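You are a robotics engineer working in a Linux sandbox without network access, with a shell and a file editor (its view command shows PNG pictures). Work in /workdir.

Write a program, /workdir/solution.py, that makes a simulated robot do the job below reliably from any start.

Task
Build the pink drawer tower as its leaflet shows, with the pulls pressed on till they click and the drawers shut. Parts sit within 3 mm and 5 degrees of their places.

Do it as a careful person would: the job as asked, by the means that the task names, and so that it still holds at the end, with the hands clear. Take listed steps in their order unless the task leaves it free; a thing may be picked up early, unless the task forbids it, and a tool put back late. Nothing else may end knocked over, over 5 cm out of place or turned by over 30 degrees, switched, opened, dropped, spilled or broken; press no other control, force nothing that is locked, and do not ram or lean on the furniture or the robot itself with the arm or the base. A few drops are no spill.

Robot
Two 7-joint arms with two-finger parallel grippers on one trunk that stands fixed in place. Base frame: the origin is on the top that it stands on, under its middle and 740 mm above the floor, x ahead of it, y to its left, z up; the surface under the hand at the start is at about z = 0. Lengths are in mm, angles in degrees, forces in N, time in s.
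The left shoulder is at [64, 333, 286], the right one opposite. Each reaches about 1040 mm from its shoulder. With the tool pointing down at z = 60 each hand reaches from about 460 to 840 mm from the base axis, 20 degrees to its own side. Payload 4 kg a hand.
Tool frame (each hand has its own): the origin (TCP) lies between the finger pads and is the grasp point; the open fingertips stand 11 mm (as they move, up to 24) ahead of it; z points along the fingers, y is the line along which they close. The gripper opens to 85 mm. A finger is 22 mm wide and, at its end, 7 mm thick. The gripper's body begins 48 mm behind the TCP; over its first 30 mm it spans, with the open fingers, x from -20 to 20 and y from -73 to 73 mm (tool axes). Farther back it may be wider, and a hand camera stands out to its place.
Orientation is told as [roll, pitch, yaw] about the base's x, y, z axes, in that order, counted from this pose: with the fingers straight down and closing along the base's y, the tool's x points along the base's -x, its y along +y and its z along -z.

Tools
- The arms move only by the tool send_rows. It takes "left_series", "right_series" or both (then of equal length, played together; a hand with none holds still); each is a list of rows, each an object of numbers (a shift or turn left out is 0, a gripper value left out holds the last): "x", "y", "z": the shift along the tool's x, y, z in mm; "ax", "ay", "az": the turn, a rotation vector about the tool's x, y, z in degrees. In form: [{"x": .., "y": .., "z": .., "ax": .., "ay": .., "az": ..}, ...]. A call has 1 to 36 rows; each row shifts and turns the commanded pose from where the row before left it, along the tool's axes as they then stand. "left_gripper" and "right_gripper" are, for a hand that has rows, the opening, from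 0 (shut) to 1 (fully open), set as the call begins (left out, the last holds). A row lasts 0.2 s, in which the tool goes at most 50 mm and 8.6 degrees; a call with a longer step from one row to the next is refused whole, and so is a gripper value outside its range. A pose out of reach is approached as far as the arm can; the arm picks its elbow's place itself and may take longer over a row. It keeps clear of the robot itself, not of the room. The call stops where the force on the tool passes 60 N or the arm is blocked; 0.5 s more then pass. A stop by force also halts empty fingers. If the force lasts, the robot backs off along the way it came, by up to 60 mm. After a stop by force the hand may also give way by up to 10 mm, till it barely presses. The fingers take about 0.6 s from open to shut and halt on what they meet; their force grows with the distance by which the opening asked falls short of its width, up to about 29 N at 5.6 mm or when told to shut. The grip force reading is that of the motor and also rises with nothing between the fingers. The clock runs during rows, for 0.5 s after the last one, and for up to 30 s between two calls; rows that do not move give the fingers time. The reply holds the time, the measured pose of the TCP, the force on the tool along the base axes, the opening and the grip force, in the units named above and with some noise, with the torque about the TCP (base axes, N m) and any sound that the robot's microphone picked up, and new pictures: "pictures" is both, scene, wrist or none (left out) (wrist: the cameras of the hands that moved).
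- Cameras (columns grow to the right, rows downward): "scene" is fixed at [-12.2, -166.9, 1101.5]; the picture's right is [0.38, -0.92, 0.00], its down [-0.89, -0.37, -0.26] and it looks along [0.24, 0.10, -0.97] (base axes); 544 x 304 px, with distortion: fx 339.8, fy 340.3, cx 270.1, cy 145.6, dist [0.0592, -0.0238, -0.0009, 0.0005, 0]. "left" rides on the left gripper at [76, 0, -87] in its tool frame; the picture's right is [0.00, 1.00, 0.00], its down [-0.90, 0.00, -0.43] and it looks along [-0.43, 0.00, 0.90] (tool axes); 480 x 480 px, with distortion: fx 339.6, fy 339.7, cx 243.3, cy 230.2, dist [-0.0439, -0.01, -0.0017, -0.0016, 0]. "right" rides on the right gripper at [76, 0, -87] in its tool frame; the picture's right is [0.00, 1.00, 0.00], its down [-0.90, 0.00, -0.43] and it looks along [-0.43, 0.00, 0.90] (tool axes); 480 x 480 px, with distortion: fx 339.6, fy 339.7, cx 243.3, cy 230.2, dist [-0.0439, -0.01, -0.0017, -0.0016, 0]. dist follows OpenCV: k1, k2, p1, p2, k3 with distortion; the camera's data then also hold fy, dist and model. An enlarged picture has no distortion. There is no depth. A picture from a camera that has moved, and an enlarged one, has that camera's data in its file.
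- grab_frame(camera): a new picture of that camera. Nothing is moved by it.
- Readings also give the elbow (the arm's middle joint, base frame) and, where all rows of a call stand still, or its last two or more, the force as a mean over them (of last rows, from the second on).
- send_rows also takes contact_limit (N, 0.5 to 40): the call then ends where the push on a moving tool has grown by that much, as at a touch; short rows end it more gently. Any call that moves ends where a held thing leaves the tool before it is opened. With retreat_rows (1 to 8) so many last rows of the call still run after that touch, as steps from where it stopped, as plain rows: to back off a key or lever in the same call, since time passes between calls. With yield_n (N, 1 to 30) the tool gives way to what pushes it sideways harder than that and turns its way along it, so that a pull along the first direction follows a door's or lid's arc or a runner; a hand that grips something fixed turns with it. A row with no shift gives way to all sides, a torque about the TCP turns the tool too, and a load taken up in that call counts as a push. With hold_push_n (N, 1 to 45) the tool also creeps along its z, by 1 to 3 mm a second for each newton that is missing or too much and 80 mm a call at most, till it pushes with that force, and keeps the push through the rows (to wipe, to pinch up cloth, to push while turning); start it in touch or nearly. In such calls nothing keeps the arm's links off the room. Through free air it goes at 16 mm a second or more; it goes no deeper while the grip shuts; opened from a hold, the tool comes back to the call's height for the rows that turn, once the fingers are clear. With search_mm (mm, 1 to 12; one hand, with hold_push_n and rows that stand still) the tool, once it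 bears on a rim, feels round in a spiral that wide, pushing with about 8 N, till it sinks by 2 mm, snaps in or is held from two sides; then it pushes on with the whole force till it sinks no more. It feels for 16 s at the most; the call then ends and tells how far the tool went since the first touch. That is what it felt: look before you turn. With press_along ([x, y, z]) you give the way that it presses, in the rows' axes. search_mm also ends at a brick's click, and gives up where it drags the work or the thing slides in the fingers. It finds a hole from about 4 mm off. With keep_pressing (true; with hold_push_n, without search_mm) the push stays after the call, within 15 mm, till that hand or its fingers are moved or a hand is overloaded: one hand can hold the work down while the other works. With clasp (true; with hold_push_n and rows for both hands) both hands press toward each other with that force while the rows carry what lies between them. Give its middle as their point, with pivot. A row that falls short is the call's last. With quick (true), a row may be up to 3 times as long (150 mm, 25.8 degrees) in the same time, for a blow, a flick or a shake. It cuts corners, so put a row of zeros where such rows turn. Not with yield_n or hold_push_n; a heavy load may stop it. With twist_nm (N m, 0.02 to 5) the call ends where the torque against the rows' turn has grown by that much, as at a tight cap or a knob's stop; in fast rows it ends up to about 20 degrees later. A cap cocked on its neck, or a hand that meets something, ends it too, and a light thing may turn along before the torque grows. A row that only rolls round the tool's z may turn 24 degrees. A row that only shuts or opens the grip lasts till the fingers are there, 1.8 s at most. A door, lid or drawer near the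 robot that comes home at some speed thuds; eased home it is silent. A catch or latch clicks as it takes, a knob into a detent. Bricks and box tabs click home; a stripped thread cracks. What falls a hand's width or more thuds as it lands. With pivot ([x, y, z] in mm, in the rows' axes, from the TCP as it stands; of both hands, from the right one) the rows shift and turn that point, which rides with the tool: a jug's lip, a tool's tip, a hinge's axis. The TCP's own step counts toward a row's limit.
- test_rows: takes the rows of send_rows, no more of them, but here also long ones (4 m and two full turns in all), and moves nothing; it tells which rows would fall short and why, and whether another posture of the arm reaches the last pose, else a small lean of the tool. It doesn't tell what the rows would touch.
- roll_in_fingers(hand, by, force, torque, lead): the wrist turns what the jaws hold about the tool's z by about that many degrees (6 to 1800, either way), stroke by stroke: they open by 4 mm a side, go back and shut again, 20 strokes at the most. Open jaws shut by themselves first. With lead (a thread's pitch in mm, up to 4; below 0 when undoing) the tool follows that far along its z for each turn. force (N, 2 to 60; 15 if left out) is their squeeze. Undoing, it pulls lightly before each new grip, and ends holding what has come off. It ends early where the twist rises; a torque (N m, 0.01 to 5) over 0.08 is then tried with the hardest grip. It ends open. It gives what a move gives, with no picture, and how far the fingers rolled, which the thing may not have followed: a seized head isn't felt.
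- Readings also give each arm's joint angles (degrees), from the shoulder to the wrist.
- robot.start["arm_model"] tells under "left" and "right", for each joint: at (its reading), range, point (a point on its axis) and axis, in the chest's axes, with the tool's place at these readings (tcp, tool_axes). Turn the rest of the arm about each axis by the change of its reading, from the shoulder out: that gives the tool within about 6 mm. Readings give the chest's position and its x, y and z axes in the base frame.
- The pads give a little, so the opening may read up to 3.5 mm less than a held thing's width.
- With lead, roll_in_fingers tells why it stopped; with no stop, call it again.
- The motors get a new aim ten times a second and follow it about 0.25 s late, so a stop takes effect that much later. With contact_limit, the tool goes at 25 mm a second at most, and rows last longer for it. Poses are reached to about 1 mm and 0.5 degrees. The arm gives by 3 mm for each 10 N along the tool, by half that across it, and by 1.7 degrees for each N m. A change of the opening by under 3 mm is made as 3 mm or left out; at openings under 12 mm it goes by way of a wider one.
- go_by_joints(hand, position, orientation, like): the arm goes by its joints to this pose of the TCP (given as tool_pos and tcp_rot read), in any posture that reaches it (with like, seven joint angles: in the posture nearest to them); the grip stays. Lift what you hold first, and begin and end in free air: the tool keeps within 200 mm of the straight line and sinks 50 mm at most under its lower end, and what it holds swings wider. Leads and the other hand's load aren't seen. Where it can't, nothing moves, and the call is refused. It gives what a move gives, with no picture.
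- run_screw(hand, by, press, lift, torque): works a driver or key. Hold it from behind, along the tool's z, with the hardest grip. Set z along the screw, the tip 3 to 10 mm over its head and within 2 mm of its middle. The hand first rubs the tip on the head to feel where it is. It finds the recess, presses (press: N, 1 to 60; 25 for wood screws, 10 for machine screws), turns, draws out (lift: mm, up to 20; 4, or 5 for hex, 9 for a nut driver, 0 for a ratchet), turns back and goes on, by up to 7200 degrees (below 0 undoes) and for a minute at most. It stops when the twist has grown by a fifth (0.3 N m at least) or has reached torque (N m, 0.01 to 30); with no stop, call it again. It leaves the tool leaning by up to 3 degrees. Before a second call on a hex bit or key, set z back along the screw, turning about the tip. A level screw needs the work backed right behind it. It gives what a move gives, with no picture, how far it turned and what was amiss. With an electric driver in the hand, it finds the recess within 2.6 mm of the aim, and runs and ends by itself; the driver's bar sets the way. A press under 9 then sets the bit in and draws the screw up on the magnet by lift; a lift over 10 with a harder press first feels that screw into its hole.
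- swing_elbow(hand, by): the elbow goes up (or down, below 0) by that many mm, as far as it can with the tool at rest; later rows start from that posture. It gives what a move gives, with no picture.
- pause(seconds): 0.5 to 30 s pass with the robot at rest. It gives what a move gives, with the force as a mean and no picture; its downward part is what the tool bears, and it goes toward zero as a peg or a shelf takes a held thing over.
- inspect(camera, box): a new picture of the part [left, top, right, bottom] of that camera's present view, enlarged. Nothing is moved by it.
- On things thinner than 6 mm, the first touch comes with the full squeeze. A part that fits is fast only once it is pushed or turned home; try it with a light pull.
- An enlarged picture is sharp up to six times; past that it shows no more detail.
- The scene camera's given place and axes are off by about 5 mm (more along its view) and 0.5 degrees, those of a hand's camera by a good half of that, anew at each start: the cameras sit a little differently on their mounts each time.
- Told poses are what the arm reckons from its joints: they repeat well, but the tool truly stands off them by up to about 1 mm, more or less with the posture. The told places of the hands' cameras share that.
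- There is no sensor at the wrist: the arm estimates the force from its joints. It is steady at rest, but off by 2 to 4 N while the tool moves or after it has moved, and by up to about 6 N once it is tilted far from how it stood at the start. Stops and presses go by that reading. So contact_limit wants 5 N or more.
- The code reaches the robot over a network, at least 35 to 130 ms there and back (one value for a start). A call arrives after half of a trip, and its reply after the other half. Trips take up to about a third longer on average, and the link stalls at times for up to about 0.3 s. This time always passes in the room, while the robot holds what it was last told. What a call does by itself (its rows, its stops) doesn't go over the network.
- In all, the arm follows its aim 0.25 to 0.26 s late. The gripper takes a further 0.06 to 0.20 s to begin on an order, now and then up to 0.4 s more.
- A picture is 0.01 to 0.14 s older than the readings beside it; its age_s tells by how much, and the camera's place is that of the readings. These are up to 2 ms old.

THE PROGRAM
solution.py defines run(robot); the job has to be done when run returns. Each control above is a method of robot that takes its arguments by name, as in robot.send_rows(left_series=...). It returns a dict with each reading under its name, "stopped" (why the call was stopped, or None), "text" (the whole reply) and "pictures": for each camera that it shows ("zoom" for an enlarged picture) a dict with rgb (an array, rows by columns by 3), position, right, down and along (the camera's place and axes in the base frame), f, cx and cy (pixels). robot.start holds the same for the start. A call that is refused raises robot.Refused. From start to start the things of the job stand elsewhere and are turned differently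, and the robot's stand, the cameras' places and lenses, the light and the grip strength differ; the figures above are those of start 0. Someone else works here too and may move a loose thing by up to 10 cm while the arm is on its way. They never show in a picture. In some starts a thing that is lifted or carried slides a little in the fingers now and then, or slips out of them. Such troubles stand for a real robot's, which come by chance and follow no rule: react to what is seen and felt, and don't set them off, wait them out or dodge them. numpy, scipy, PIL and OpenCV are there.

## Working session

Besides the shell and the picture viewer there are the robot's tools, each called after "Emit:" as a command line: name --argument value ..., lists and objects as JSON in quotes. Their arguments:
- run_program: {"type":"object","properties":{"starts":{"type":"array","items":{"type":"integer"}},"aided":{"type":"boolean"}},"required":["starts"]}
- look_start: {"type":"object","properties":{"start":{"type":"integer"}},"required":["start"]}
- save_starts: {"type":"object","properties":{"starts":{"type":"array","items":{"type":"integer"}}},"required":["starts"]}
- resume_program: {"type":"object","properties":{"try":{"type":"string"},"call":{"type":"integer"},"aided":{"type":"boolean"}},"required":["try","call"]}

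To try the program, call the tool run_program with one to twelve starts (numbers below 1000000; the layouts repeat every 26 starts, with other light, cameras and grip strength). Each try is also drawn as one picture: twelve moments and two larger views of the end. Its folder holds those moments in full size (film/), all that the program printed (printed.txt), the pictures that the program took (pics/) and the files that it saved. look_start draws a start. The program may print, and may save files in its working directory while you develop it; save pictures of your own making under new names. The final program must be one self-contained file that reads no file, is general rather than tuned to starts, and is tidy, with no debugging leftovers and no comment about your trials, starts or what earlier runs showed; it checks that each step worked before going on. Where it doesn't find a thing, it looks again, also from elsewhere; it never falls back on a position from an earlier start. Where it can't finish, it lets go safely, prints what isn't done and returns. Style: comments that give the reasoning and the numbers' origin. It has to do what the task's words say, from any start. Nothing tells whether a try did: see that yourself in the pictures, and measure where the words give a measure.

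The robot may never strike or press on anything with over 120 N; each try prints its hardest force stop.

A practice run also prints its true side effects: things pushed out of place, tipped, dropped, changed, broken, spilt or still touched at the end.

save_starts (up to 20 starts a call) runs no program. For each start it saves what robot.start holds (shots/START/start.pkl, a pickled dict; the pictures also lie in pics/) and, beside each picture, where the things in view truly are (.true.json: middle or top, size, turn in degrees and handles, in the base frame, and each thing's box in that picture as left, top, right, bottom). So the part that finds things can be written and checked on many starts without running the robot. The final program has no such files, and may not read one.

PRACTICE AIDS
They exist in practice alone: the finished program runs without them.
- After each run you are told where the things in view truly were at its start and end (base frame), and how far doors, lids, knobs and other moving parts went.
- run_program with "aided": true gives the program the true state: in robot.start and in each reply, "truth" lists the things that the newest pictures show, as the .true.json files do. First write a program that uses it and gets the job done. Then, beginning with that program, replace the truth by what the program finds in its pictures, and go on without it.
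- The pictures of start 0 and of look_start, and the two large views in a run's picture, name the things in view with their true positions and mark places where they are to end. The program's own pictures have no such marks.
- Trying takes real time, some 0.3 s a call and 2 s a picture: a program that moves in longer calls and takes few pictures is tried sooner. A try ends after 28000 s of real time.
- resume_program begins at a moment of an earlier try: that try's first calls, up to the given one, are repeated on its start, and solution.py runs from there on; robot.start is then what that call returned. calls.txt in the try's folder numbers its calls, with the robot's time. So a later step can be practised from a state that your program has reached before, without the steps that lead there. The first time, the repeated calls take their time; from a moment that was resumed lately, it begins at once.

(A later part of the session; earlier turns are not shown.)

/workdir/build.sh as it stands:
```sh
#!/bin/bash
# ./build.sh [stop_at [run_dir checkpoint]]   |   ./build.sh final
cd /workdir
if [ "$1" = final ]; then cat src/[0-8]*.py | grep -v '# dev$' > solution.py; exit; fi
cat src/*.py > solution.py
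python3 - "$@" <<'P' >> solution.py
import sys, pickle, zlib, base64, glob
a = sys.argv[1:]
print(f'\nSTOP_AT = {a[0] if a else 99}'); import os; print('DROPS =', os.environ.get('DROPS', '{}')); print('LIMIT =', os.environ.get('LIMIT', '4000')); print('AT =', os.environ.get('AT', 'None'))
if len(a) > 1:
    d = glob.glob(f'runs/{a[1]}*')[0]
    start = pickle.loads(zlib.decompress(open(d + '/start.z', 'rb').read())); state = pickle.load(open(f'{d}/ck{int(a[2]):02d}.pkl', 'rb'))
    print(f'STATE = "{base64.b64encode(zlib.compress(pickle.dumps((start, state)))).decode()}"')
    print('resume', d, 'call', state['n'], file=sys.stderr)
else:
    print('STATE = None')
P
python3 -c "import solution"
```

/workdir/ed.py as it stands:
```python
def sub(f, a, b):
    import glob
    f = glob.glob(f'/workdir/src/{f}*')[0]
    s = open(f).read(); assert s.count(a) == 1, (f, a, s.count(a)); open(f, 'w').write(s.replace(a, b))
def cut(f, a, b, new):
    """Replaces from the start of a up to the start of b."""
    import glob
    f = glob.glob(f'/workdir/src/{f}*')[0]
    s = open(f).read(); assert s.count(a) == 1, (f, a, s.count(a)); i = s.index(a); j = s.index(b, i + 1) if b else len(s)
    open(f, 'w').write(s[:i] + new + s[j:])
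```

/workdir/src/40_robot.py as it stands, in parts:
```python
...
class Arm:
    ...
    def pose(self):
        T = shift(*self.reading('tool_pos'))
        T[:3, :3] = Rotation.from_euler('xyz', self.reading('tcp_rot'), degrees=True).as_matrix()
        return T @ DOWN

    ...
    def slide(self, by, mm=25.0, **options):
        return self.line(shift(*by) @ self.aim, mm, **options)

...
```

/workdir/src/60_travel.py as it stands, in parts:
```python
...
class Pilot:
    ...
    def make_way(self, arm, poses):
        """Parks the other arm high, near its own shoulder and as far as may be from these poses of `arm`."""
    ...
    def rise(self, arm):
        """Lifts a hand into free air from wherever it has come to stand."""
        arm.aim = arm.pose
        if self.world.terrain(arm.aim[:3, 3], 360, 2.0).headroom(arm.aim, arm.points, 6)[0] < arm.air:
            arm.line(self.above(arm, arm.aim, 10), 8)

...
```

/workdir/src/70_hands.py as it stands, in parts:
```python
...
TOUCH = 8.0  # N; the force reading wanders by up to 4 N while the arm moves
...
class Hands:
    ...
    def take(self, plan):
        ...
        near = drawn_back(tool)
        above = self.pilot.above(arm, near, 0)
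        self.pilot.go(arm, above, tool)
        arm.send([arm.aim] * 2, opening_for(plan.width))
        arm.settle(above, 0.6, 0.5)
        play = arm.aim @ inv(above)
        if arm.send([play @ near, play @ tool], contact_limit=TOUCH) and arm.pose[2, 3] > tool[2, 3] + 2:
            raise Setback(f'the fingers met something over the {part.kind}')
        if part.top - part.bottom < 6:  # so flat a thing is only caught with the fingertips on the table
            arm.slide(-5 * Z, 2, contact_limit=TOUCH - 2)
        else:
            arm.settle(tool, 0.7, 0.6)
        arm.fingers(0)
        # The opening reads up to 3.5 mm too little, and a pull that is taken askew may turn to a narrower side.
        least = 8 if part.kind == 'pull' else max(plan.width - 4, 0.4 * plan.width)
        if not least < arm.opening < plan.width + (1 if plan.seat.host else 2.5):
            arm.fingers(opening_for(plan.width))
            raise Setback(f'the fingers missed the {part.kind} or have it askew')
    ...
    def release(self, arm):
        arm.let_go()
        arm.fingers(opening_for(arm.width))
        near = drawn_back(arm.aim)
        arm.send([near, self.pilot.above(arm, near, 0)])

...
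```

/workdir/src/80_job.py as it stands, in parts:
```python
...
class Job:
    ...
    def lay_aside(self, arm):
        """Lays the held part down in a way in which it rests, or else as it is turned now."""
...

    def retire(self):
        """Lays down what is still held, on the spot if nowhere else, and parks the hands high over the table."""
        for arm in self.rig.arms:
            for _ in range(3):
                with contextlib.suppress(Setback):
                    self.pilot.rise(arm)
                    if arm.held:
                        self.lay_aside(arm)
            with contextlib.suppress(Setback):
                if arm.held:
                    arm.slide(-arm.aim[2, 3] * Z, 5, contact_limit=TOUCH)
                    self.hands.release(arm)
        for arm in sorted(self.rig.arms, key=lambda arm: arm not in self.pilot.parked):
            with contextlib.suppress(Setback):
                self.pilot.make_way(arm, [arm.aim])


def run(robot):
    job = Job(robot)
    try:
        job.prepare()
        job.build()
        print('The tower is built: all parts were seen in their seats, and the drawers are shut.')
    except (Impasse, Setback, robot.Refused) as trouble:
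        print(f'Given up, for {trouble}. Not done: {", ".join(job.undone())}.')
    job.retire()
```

```bash
cd /workdir && cat > e3.py <<'E'
from ed import *
sub('70', """        if part.top - part.bottom < 6:  # so flat a thing is only caught with the fingertips on the table
            arm.slide(-5 * Z, 2, contact_limit=TOUCH - 2)""", """        if part.kind == 'divider' and abs(part.pose[2, 1]) > 0.9:  # lying on its face, it is thinner than the doubt of its height
            arm.slide(-6 * Z, 2, contact_limit=TOUCH - 2)""")
sub('80', """    except (Impasse, Setback, robot.Refused) as trouble:
""", """    except Exception as trouble:  # whatever it is, the hands have to let go and get clear
""")
cut('80', '    def retire(self):', 'def run(robot):', '''    def retire(self):
        """Lays down what is still held, on the spot if nowhere else, and parks the hands high over the table."""
        regardless = contextlib.suppress(Setback, self.rig.robot.Refused)
        for arm in self.rig.arms:
            for _ in range(3):
                with regardless:
                    self.pilot.rise(arm)
                    if arm.held:
                        self.lay_aside(arm)
            with regardless:
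                if arm.held:
                    arm.slide(-arm.aim[2, 3] * Z, 5, contact_limit=TOUCH)
                    self.hands.release(arm)
        for arm in sorted(self.rig.arms, key=lambda arm: arm not in self.pilot.parked):
            with regardless:
                self.pilot.make_way(arm, [arm.aim])


''')
E
PYTHONPATH=/workdir python3 e3.py && ./build.sh && tail -32 src/80_job.py && grep -v '# dev$' src/[0-8]*.py -h | awk 'length > 130' | head
```

```text
    def undone(self):
        steps = self.open_steps() if self.world.tower else range(len(STEPS))
        return [f'{STEPS[step]} (step {step + 1})' for step in steps] + ['shutting the drawers']

    def retire(self):
        """Lays down what is still held, on the spot if nowhere else, and parks the hands high over the table."""
        regardless = contextlib.suppress(Setback, self.rig.robot.Refused)
        for arm in self.rig.arms:
            for _ in range(3):
                with regardless:
                    self.pilot.rise(arm)
                    if arm.held:
                        self.lay_aside(arm)
            with regardless:
                if arm.held:
                    arm.slide(-arm.aim[2, 3] * Z, 5, contact_limit=TOUCH)
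                    self.hands.release(arm)
        for arm in sorted(self.rig.arms, key=lambda arm: arm not in self.pilot.parked):
            with regardless:
                self.pilot.make_way(arm, [arm.aim])


def run(robot):
    job = Job(robot)
    try:
        job.prepare()
        job.build()
        print('The tower is built: all parts were seen in their seats, and the drawers are shut.')
    except Exception as trouble:  # whatever it is, the hands have to let go and get clear
        print(f'Given up, for {trouble}. Not done: {", ".join(job.undone())}.')
    job.retire()
```

Emit:
run_program --starts '[197,198,199,200,201,202]'

```text
start 197: the program ran to its end; ended at 1647 s after 737 calls; force stops 0; side effects: none; picture: runs/039_start197/film.png
truly, at the start (base frame, mm): tower base middle [346.0, 5.0, 9.0], turned -90.0 degrees; tower drawer middle [184.0, -95.0, 15.0], turned 150.0 degrees; drawer divider middle [411.0, -274.0, 17.0], turned -90.0 degrees; tower shelf middle [447.0, 169.0, 9.0], turned -87.0 degrees; side wall middle [265.0, 258.0, 33.0], turned -80.0 degrees; tower drawer middle [244.0, -250.0, 15.0], turned -92.0 degrees; drawer divider middle [455.0, -274.0, 17.0], turned -90.0 degrees; tower shelf middle [547.0, 314.0, 9.0], turned 168.0 degrees; side wall middle [258.0, 297.0, 33.0], turned -80.0 degrees; side wall middle [250.0, 337.0, 33.0], turned -80.0 degrees; tower drawer middle [435.0, -150.0, 15.0], turned 2.0 degrees; drawer divider middle [499.0, -274.0, 17.0], turned -90.0 degrees; tower top middle [480.0, -2.0, 8.0], turned -90.0 degrees; brush cup middle [325.0, -361.0, 24.0], turned 151.0 degrees; drawer pull middle [268.0, -343.0, 6.0], turned 99.0 degrees; drawer pull middle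 [582.0, -395.0, 6.0], turned 125.0 degrees
truly, at the end (base frame, mm): tower base middle [347.0, 6.0, 9.0], turned -90.0 degrees; side wall middle [347.0, 52.0, 34.0], turned 90.0 degrees; side wall middle [347.0, -38.0, 34.0], turned 90.0 degrees; tower drawer middle [340.0, 8.0, 24.0], turned -90.0 degrees; tower shelf middle [347.0, 6.0, 52.0], turned -90.0 degrees; side wall middle [347.0, 52.0, 76.0], turned 90.0 degrees; side wall middle [347.0, -39.0, 76.0], turned 90.0 degrees; tower drawer middle [340.0, 6.0, 108.0], turned -90.0 degrees; tower shelf middle [347.0, 7.0, 94.0], turned -90.0 degrees; side wall middle [347.0, 52.0, 118.0], turned 90.0 degrees; side wall middle [347.0, -39.0, 118.0], turned 90.0 degrees; tower drawer middle [340.0, 7.0, 66.0], turned -90.0 degrees; tower top middle [347.0, 6.0, 135.0], turned -90.0 degrees; brush cup middle [370.0, 7.0, 156.0], turned -5.0 degrees; drawer pull middle [281.0, 6.0, 109.0], turned -90.0 degrees; drawer pull middle [281.0, 7.0, 67.0], turned -90.0 degrees

start 198: the program ran to its end; ended at 1600 s after 761 calls; force stops 0; side effects: none; picture: runs/039_start198/film.png
truly, at the start (base frame, mm): tower base middle [296.0, -38.0, 9.0], turned -70.0 degrees; side wall middle [319.0, 93.0, 33.0], turned -85.0 degrees; side wall middle [315.0, 133.0, 33.0], turned -85.0 degrees; tower drawer middle [225.0, -190.0, 15.0], turned -117.0 degrees; drawer divider middle [402.0, -334.0, 17.0], turned -88.0 degrees; tower shelf middle [460.0, 94.0, 9.0], turned -95.0 degrees; side wall middle [311.0, 173.0, 33.0], turned -85.0 degrees; side wall middle [308.0, 213.0, 33.0], turned -85.0 degrees; tower drawer middle [205.0, -315.0, 15.0], turned -84.0 degrees; drawer divider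 middle [446.0, -332.0, 17.0], turned -88.0 degrees; tower shelf middle [522.0, 310.0, 9.0], turned -21.0 degrees; side wall middle [304.0, 252.0, 33.0], turned -85.0 degrees; side wall middle [301.0, 292.0, 33.0], turned -85.0 degrees; tower drawer middle [444.0, -211.0, 15.0], turned -99.0 degrees; drawer divider middle [490.0, -331.0, 17.0], turned -88.0 degrees; tower top middle [452.0, -82.0, 8.0], turned 88.0 degrees
truly, at the end (base frame, mm): tower base middle [297.0, -39.0, 9.0], turned -70.0 degrees; side wall middle [281.0, 3.0, 34.0], turned 110.0 degrees; side wall middle [312.0, -81.0, 34.0], turned -70.0 degrees; tower drawer middle [290.0, -42.0, 24.0], turned -70.0 degrees; tower shelf middle [297.0, -39.0, 52.0], turned -70.0 degrees; side wall middle [281.0, 3.0, 76.0], turned 110.0 degrees; side wall middle [312.0, -81.0, 76.0], turned 110.0 degrees; tower drawer middle [290.0, -41.0, 66.0], turned -69.0 degrees; drawer divider middle [296.0, -39.0, 68.0], turned 111.0 degrees; tower shelf middle [297.0, -39.0, 94.0], turned -70.0 degrees; side wall middle [281.0, 4.0, 118.0], turned 110.0 degrees; side wall middle [312.0, -81.0, 118.0], turned 110.0 degrees; tower drawer middle [291.0, -42.0, 108.0], turned -69.0 degrees; tower top middle [296.0, -39.0, 135.0], turned -70.0 degrees; brush cup middle [317.0, -30.0, 156.0], turned 26.0 degrees; drawer pull middle [235.0, -63.0, 109.0], turned -70.0 degrees

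start 199: the program ran to its end; ended at 1537 s after 727 calls; force stops 0; side effects: none; picture: runs/039_start199/film.png
truly, at the start (base frame, mm): tower base middle [207.0, -31.0, 9.0], turned 45.0 degrees; side wall middle [229.0, 79.0, 33.0], turned -91.0 degrees; side wall middle [230.0, 119.0, 33.0], turned -91.0 degrees; tower drawer middle [155.0, -184.0, 15.0], turned -103.0 degrees; drawer divider middle [363.0, -325.0, 17.0], turned -91.0 degrees; tower shelf middle [391.0, 130.0, 9.0], turned -100.0 degrees; side wall middle [231.0, 159.0, 33.0], turned -91.0 degrees; side wall middle [231.0, 199.0, 33.0], turned -91.0 degrees; tower drawer middle [233.0, -295.0, 15.0], turned -88.0 degrees; drawer divider middle [407.0, -325.0, 17.0], turned -91.0 degrees; tower shelf middle [461.0, 293.0, 9.0], turned 24.0 degrees; side wall middle [232.0, 239.0, 33.0], turned -91.0 degrees; side wall middle [233.0, 279.0, 33.0], turned -91.0 degrees; tower drawer middle [375.0, -213.0, 15.0], turned -81.0 degrees; drawer divider middle [451.0, -326.0, 17.0], turned -91.0 degrees; tower top middle [385.0, -89.0, 8.0], turned -89.0 degrees
truly, at the end (base frame, mm): tower base middle [207.0, -29.0, 9.0], turned 45.0 degrees; side wall middle [175.0, -61.0, 34.0], turned -135.0 degrees; side wall middle [239.0, 3.0, 34.0], turned -135.0 degrees; tower drawer middle [213.0, -34.0, 24.0], turned 45.0 degrees; tower shelf middle [207.0, -29.0, 52.0], turned 45.0 degrees; side wall middle [175.0, -60.0, 76.0], turned -135.0 degrees; side wall middle [239.0, 3.0, 76.0], turned -135.0 degrees; tower drawer middle [213.0, -33.0, 108.0], turned 45.0 degrees; tower shelf middle [207.0, -29.0, 94.0], turned 45.0 degrees; side wall middle [175.0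, -60.0, 118.0], turned -135.0 degrees; side wall middle [239.0, 3.0, 118.0], turned -135.0 degrees; tower drawer middle [212.0, -33.0, 66.0], turned 45.0 degrees; tower top middle [208.0, -29.0, 135.0], turned 45.0 degrees; brush cup middle [192.0, -13.0, 156.0], turned -52.0 degrees; drawer pull middle [254.0, -75.0, 67.0], turned 44.0 degrees; drawer pull middle [255.0, -76.0, 25.0], turned 45.0 degrees

start 200: the program ran to its end; ended at 1397 s after 716 calls; force stops 0; side effects: none; picture: runs/039_start200/film.png
truly, at the start (base frame, mm): tower base middle [319.0, 270.0, 9.0], turned -91.0 degrees; side wall middle [210.0, 371.0, 33.0], turned -101.0 degrees; side wall middle [217.0, 410.0, 33.0], turned -101.0 degrees; tower drawer middle [168.0, 132.0, 15.0], turned 53.0 degrees; drawer divider middle [415.0, 0.0, 17.0], turned -99.0 degrees; tower shelf middle [469.0, 357.0, 9.0], turned -96.0 degrees; side wall middle [225.0, 449.0, 33.0], turned -101.0 degrees; side wall middle [232.0, 489.0, 33.0], turned -101.0 degrees; tower drawer middle [165.0, -41.0, 15.0], turned -40.0 degrees; drawer divider middle [459.0, -6.0, 17.0], turned -99.0 degrees; tower shelf middle [434.0, 507.0, 9.0], turned 166.0 degrees; side wall middle [240.0, 528.0, 33.0], turned -101.0 degrees; side wall middle [247.0, 567.0, 33.0], turned -101.0 degrees; tower drawer middle [461.0, 121.0, 15.0], turned -88.0 degrees; drawer divider middle [502.0, -13.0, 17.0], turned -99.0 degrees; tower top middle [458.0, 232.0, 8.0], turned -89.0 degrees
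truly, at the end (base frame, mm): tower base middle [318.0, 270.0, 9.0], turned -92.0 degrees; side wall middle [317.0, 225.0, 34.0], turned -92.0 degrees; tower shelf middle [318.0, 270.0, 52.0], turned -92.0 degrees; side wall middle [317.0, 225.0, 76.0], turned -92.0 degrees; tower drawer middle [311.0, 270.0, 108.0], turned -92.0 degrees; tower shelf middle [318.0, 270.0, 94.0], turned -92.0 degrees; side wall middle [319.0, 315.0, 118.0], turned -92.0 degrees; side wall middle [316.0, 225.0, 118.0], turned -92.0 degrees; tower top middle [317.0, 269.0, 135.0], turned -92.0 degrees; brush cup middle [340.0, 269.0, 156.0], turned -114.0 degrees; drawer pull middle [252.0, 273.0, 109.0], turned -92.0 degrees; drawer pull middle [252.0, 272.0, 67.0], turned -92.0 degrees; cotton pad stack middle [285.0, -180.0, 15.0], turned -90.0 degrees; pad tube middle [290.0, -260.0, 39.0], turned -90.0 degrees; cotton pad stack middle [370.0, -180.0, 15.0], turned -90.0 degrees

start 201: the program ran to its end; ended at 1458 s after 730 calls; force stops 0; side effects: none; picture: runs/039_start201/film.png
truly, at the start (base frame, mm): tower base middle [288.0, -78.0, 9.0], turned 0.0 degrees; side wall middle [257.0, 33.0, 33.0], turned -73.0 degrees; side wall middle [245.0, 72.0, 33.0], turned -73.0 degrees; tower drawer middle [261.0, -200.0, 15.0], turned -80.0 degrees; drawer divider middle [419.0, -316.0, 17.0], turned -91.0 degrees; tower shelf middle [413.0, 132.0, 9.0], turned 129.0 degrees; side wall middle [234.0, 110.0, 33.0], turned -73.0 degrees; side wall middle [222.0, 148.0, 33.0], turned -73.0 degrees; tower drawer middle [278.0, -320.0, 15.0], turned 90.0 degrees; drawer divider middle [463.0, -317.0, 17.0], turned -91.0 degrees; tower shelf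 middle [544.0, 295.0, 9.0], turned 157.0 degrees; side wall middle [211.0, 187.0, 33.0], turned -73.0 degrees; side wall middle [199.0, 225.0, 33.0], turned -73.0 degrees; tower drawer middle [436.0, -207.0, 15.0], turned -91.0 degrees; drawer divider middle [507.0, -318.0, 17.0], turned -91.0 degrees; tower top middle [441.0, -78.0, 8.0], turned -83.0 degrees
truly, at the end (base frame, mm): tower base middle [289.0, -78.0, 9.0], turned 0.0 degrees; side wall middle [244.0, -78.0, 34.0], turned 180.0 degrees; side wall middle [334.0, -78.0, 34.0], turned 180.0 degrees; tower drawer middle [288.0, -85.0, 24.0], turned 0.0 degrees; tower shelf middle [289.0, -78.0, 52.0], turned 0.0 degrees; side wall middle [244.0, -78.0, 76.0], turned 180.0 degrees; side wall middle [334.0, -78.0, 76.0], turned 180.0 degrees; tower drawer middle [288.0, -85.0, 108.0], turned 0.0 degrees; tower shelf middle [289.0, -78.0, 94.0], turned 0.0 degrees; side wall middle [244.0, -78.0, 118.0], turned 180.0 degrees; side wall middle [334.0, -78.0, 118.0], turned 180.0 degrees; tower drawer middle [289.0, -85.0, 66.0], turned -1.0 degrees; drawer divider middle [288.0, -80.0, 110.0], turned 180.0 degrees; tower top middle [289.0, -78.0, 135.0], turned 0.0 degrees; brush cup middle [289.0, -56.0, 156.0], turned 173.0 degrees; drawer pull middle [288.0, -144.0, 25.0], turned 2.0 degrees

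start 202: the program ran to its end; ended at 1889 s after 749 calls; force stops 0; side effects: none; picture: runs/039_start202/film.png
truly, at the start (base frame, mm): tower base middle [298.0, -46.0, 9.0], turned 98.0 degrees; side wall middle [223.0, 91.0, 33.0], turned -111.0 degrees; side wall middle [238.0, 128.0, 33.0], turned -111.0 degrees; tower drawer middle [294.0, -177.0, 15.0], turned -96.0 degrees; drawer divider middle [472.0, -341.0, 17.0], turned -96.0 degrees; tower shelf middle [456.0, 88.0, 9.0], turned -88.0 degrees; side wall middle [252.0, 165.0, 33.0], turned -111.0 degrees; side wall middle [267.0, 203.0, 33.0], turned -111.0 degrees; tower drawer middle [182.0, -299.0, 15.0], turned -89.0 degrees; drawer divider middle [516.0, -346.0, 17.0], turned -96.0 degrees; tower shelf middle [454.0, 270.0, 9.0], turned 13.0 degrees; side wall middle [281.0, 240.0, 33.0], turned -111.0 degrees; side wall middle [296.0, 277.0, 33.0], turned -111.0 degrees; tower drawer middle [427.0, -208.0, 15.0], turned -11.0 degrees; drawer divider middle [560.0, -351.0, 17.0], turned -96.0 degrees; tower top middle [476.0, -50.0, 8.0], turned -93.0 degrees
truly, at the end (base frame, mm): tower base middle [297.0, -46.0, 9.0], turned 98.0 degrees; side wall middle [303.0, -90.0, 34.0], turned -82.0 degrees; tower drawer middle [304.0, -45.0, 24.0], turned 98.0 degrees; tower shelf middle [297.0, -46.0, 52.0], turned 98.0 degrees; side wall middle [303.0, -90.0, 76.0], turned -82.0 degrees; tower drawer middle [304.0, -45.0, 108.0], turned 98.0 degrees; tower shelf middle [297.0, -46.0, 94.0], turned 98.0 degrees; side wall middle [303.0, -90.0, 118.0], turned -82.0 degrees; side wall middle [291.0, -1.0, 118.0], turned -82.0 degrees; tower drawer middle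 [304.0, -46.0, 66.0], turned 98.0 degrees; drawer divider middle [559.0, -351.0, 17.0], turned -96.0 degrees; tower top middle [476.0, -50.0, 8.0], turned -93.0 degrees; brush cup middle [334.0, -404.0, 24.0], turned -78.0 degrees; drawer pull middle [142.0, -423.0, 6.0], turned -41.0 degrees; cotton pad stack middle [285.0, -480.0, 15.0], turned -90.0 degrees; pad tube middle [290.0, -560.0, 39.0], turned -90.0 degrees
Traceback (most recent call last):
  File "solution.py", line 2975, in run
    job.build()
    ~~~~~~~~~^^
  File "solution.py", line 2821, in build
    self.persist(self.install)
    ~~~~~~~~~~~~^^^^^^^^^^^^^^
  File "solution.py", line 2719, in persist
    raise Impasse(reason)
<run_path>.Impasse: the left arm fell short
```

```bash
cd /workdir && W=450 ./ov 039
```

```text
== 039_start197 [1439  1647] NOTE done
6: drawer 0 is out by 0.25 tilt 0.0 shelf L w26.5 c0.24 se.62 !stopped in row 6 (left hand): the held thing left the tool; the comman! <the shelf slipped out of the fingers> NOTE stray 0.69 0.0 [447. 166. -0. 1. 1. -88.] se.54 an.54 NOTE any 451 452 [-0.01 -0.01 1. -0.71] 0.0 shelf R w26.5 c0.24 se.64 ha.65 to.68 v0 ha.63 ch.67 ok
15: drawer L w2.8 c0.1 se.03(f106) se.05(f107) an.00(f108) NOTE any -243 0 [ -0.85 -0.12 0.52 220.22] 0.0 <a drawer is not where it was> NOTE stray 0.71 0.0 [ 278. -162. -0. -1. -0. -75.] se.68 an.68 NOTE any 537 537 [ 0.01 -0.01 1. 0.23] 0.0 drawer L w2.8 c0.1 se.70 ha.64 to.59 TM[0.2,-1.6,0.7,0.4] v-0 ha.53 to.63 ch.67 ok
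18: drawer 2 is out by -0.28 tilt 0.0 top L w18.4 c0.54 se.63 ha.63 SLID[0,-1,5,1,0,0] to.66 v14 ha.61 re.57 NOTE realign [-0.1 -0.4 -0. -0. -0. 0.2] 0.57 177 v0 ha.60 ch.64 ok
== 039_start198 [1367  1600] NOTE done
1: wall R w12 c0.17 se.68 ha.63 to.75 !stopped in row 4 (right hand): the held thing left the tool; the comma! <the wall slipped out of the fingers> NOTE stray 0.43 0.11 [282. 1. 6. -5. 1. 110.] se.59 an.54 NOTE any 212 178 [ 0. 0.01 1. 10.59] 0.06 wall R w12 c0.02 se.62 ha.55 to.67 v0 ha.63 to.69 ch.60 ok
5: drawer 0 is out by 0.54 tilt 0.0 divider R w3.0 c0.05 se.78 !stopped in row 4 (right hand): the held thing left the tool; the comma! <the divider slipped out of the fingers> NOTE stray 0.69 0.0 [ 403. -337. 9. 3. -4. 92.] se.67 an.68 NOTE any 94 101 [-0. 0.03 1. 4.52] 0.0 divider R w3.0 c0.05 se.78 ha.73 SLID[0,-1,4,0,0,0] to.71 ho.66 v-2 ha.86 to.65 ho.68 ch.75 ok to.65 ch.69 ok to.66 ch.00(f050) CK[-3.0,-3.0,0.0,0.0,-0.0,-0.0] to.66 ch.61 ok
== 039_start199 [1323  1536] NOTE done
5: drawer 0 is out by 1.15 tilt 0.0 divider R w3.0 c0.19 se.70 ha.63 SLID[0,0,4,0,0,0] to.68 ho.54 v-2 ha.52 to.65 ho.63 ch.68 ok to.50 TM[-0.2,0.5,1.7,-0.0] ch.54 ok to.50 ch.00(f043) CK[-3.0,-3.0,0.0,0.0,0.0,0.0] to.62 ch.61 ok
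11: drawer 1 is out by 0.02 tilt 0.0 divider R w3.0 c0.04 se.69 ha.56 SLID[0,1,4,0,0,0] to.68 ho.54 v-2 ha.61 to.64 ho.64 ch.67 ok to.46 TM[0.2,-0.7,2.3,-0.0] ch.55 ok to.43 ch.00(f089) CK[-3.0,-3.0,0.0,-0.0,0.0,-0.0] to.63 TM[0.5,0.4,-1.6,0.1] ch.62 ok
17: drawer 2 is out by 0.64 tilt -0.0 divider R w3.0 c0.03 se.69 ha.59 to.64 ho.57 v1 ha.65 to.62 ho.62 ch.67 ok to.53 TM[0.1,-0.0,1.8,-0.0] ch.52 ok to.54 ch.00(f139) CK[-3.0,-3.0,0.0,-0.0,-0.0,-0.0] to.63 ch.64 ok
19: cup R w42 c0.05 se.42 se.48 an.48 NOTE any 106 105 [-0.01 0. 1. -0.6 ] 0.0 ha.50 to.65 v-1 ha.46 to.59 ch.45 ok
== 039_start200 [1243  1398] NOTE done
3: drawer R w2.8 c0.13 se.65 ha.51 to.65 <the right arm fell short> to.68 ch.63 ok to.52 ch.61 CK[1.5,0.1,0.1,0.3,-2.5,0.1] ha.50 to.64 v0 ha.55 to.61 ch.61 ok
15: drawer L w2.8 c0.11 se.70 ha.49 to.58 v33 ha.51 re.58 NOTE realign [ 0.5 -0.4 0. 0. -0. -0.1] 0.58 271 v0 ha.52 to.63 ch.63 ok
== 039_start201 [1316  1458] NOTE done
3: drawer L w2.8 c0.24 se.73 ha.52 to.71 TM[4.0,-0.6,0.7,1.0] v34 ha.52 re.61 NOTE realign [-0.6 -0.3 0. 0. 0. 0. ] 0.61 199 v0 ha.52 to.71 ch.70 ok
17: drawer 2 is out by -0.2 tilt 0.0 divider R w3.0 c0.03 se.69 ha.67 to.57 ho.64 v25 ha.68 re.72 NOTE realign [-0.2 -1.2 0.1 0. 0. -0.2] 0.72 326 v0 ha.65 to.62 ho.63 ch.76 ok to.64 ch.64 ok to.53 ch.63 CK[-1.8,-0.0,1.1,-0.2,3.2,0.0]
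== 039_start202 
3: drawer L w2.8 c0.16 se.76 ha.55 to.66 v33 ha.54 re.53 NOTE realign [-0.5 -0.2 -0.1 0. -0.1 0.1] 0.53 248 v33 ha.53 re.61 NOTE realign [ 0.3 0. -0.1 0. 0. -0.2] 0.61 265 <the drawer does not go in> to.70 ch.67 ok to.70 ch.64 ok ha.56 to.65 v33 ha.53 re.62 NOTE realign [-0.1 -0.4 -0. 0. -0. -0. ] 0.62 258 v1 ha.56 to.61 ch.74 ok
16: pull L w26.0 c4.54 STOP se.72 <the other arm has nowhere to go> pull L w26.0 c4.65 STOP se.45 se.79 <the left arm fell short> pull L w26.0 c6.03 STOP se.71 <the other arm has nowhere to go> pull L w26.0 c6.15 STOP se.48 se.85 <the left arm fell short> pull L w26.0 c7.16 STOP se.64 <the left arm fell short> pull L w26.0 c7.53 STOP se.72 <the other arm has nowhere to go> pull L w26.0 c7.65 STOP se.48 se.82 <the left arm fell short> pull L w26.0
```

```bash
cd /workdir && W=4000 ./sm 039_start202 16 16 | head -60
```

```text
16: pull L w26.0 c4.54 STOP se.72 <the other arm has nowhere to go> pull L w26.0 c4.65 STOP se.45 se.79 <the left arm fell short> pull L w26.0 c6.03 STOP se.71 <the other arm has nowhere to go> pull L w26.0 c6.15 STOP se.48 se.85 <the left arm fell short> pull L w26.0 c7.16 STOP se.64 <the left arm fell short> pull L w26.0 c7.53 STOP se.72 <the other arm has nowhere to go> pull L w26.0 c7.65 STOP se.48 se.82 <the left arm fell short> pull L w26.0 c7.99 STOP se.41 se.85 "left hand out of reach, approached as far as the arm can: row 36 " <the left arm fell short> pull L w26.0 c8.66 STOP se.63 <the left arm fell short> pull L w26.0 c9.04 STOP se.71 <the other arm has nowhere to go> pull L w26.0 c9.15 STOP se.48 se.82 <the left arm fell short> pull L w26.0 c9.49 STOP se.43 se.85 "left hand out of reach, approached as far as the arm can: row 36 " <the left arm fell short> pull L w26.0 c10.16 STOP se.64 <the left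 arm fell short> pull L w26.0 c10.54 STOP se.72 <the other arm has nowhere to go> pull L w26.0 c10.66 STOP se.49 se.84 <the left arm fell short> pull L w26.0 c10.99 STOP se.47 se.77 "left hand out of reach, approached as far as the arm can: row 36 " <the left arm fell short> pull L w26.0 c11.66 STOP se.63 <the left arm fell short> pull L w26.0 c12.05 STOP se.72 <the other arm has nowhere to go> pull L w26.0 c12.15 STOP se.47 se.85 <the left arm fell short> pull L w26.0 c12.49 STOP se.43 se.84 "left hand out of reach, approached as far as the arm can: row 36 " <the left arm fell short>
```

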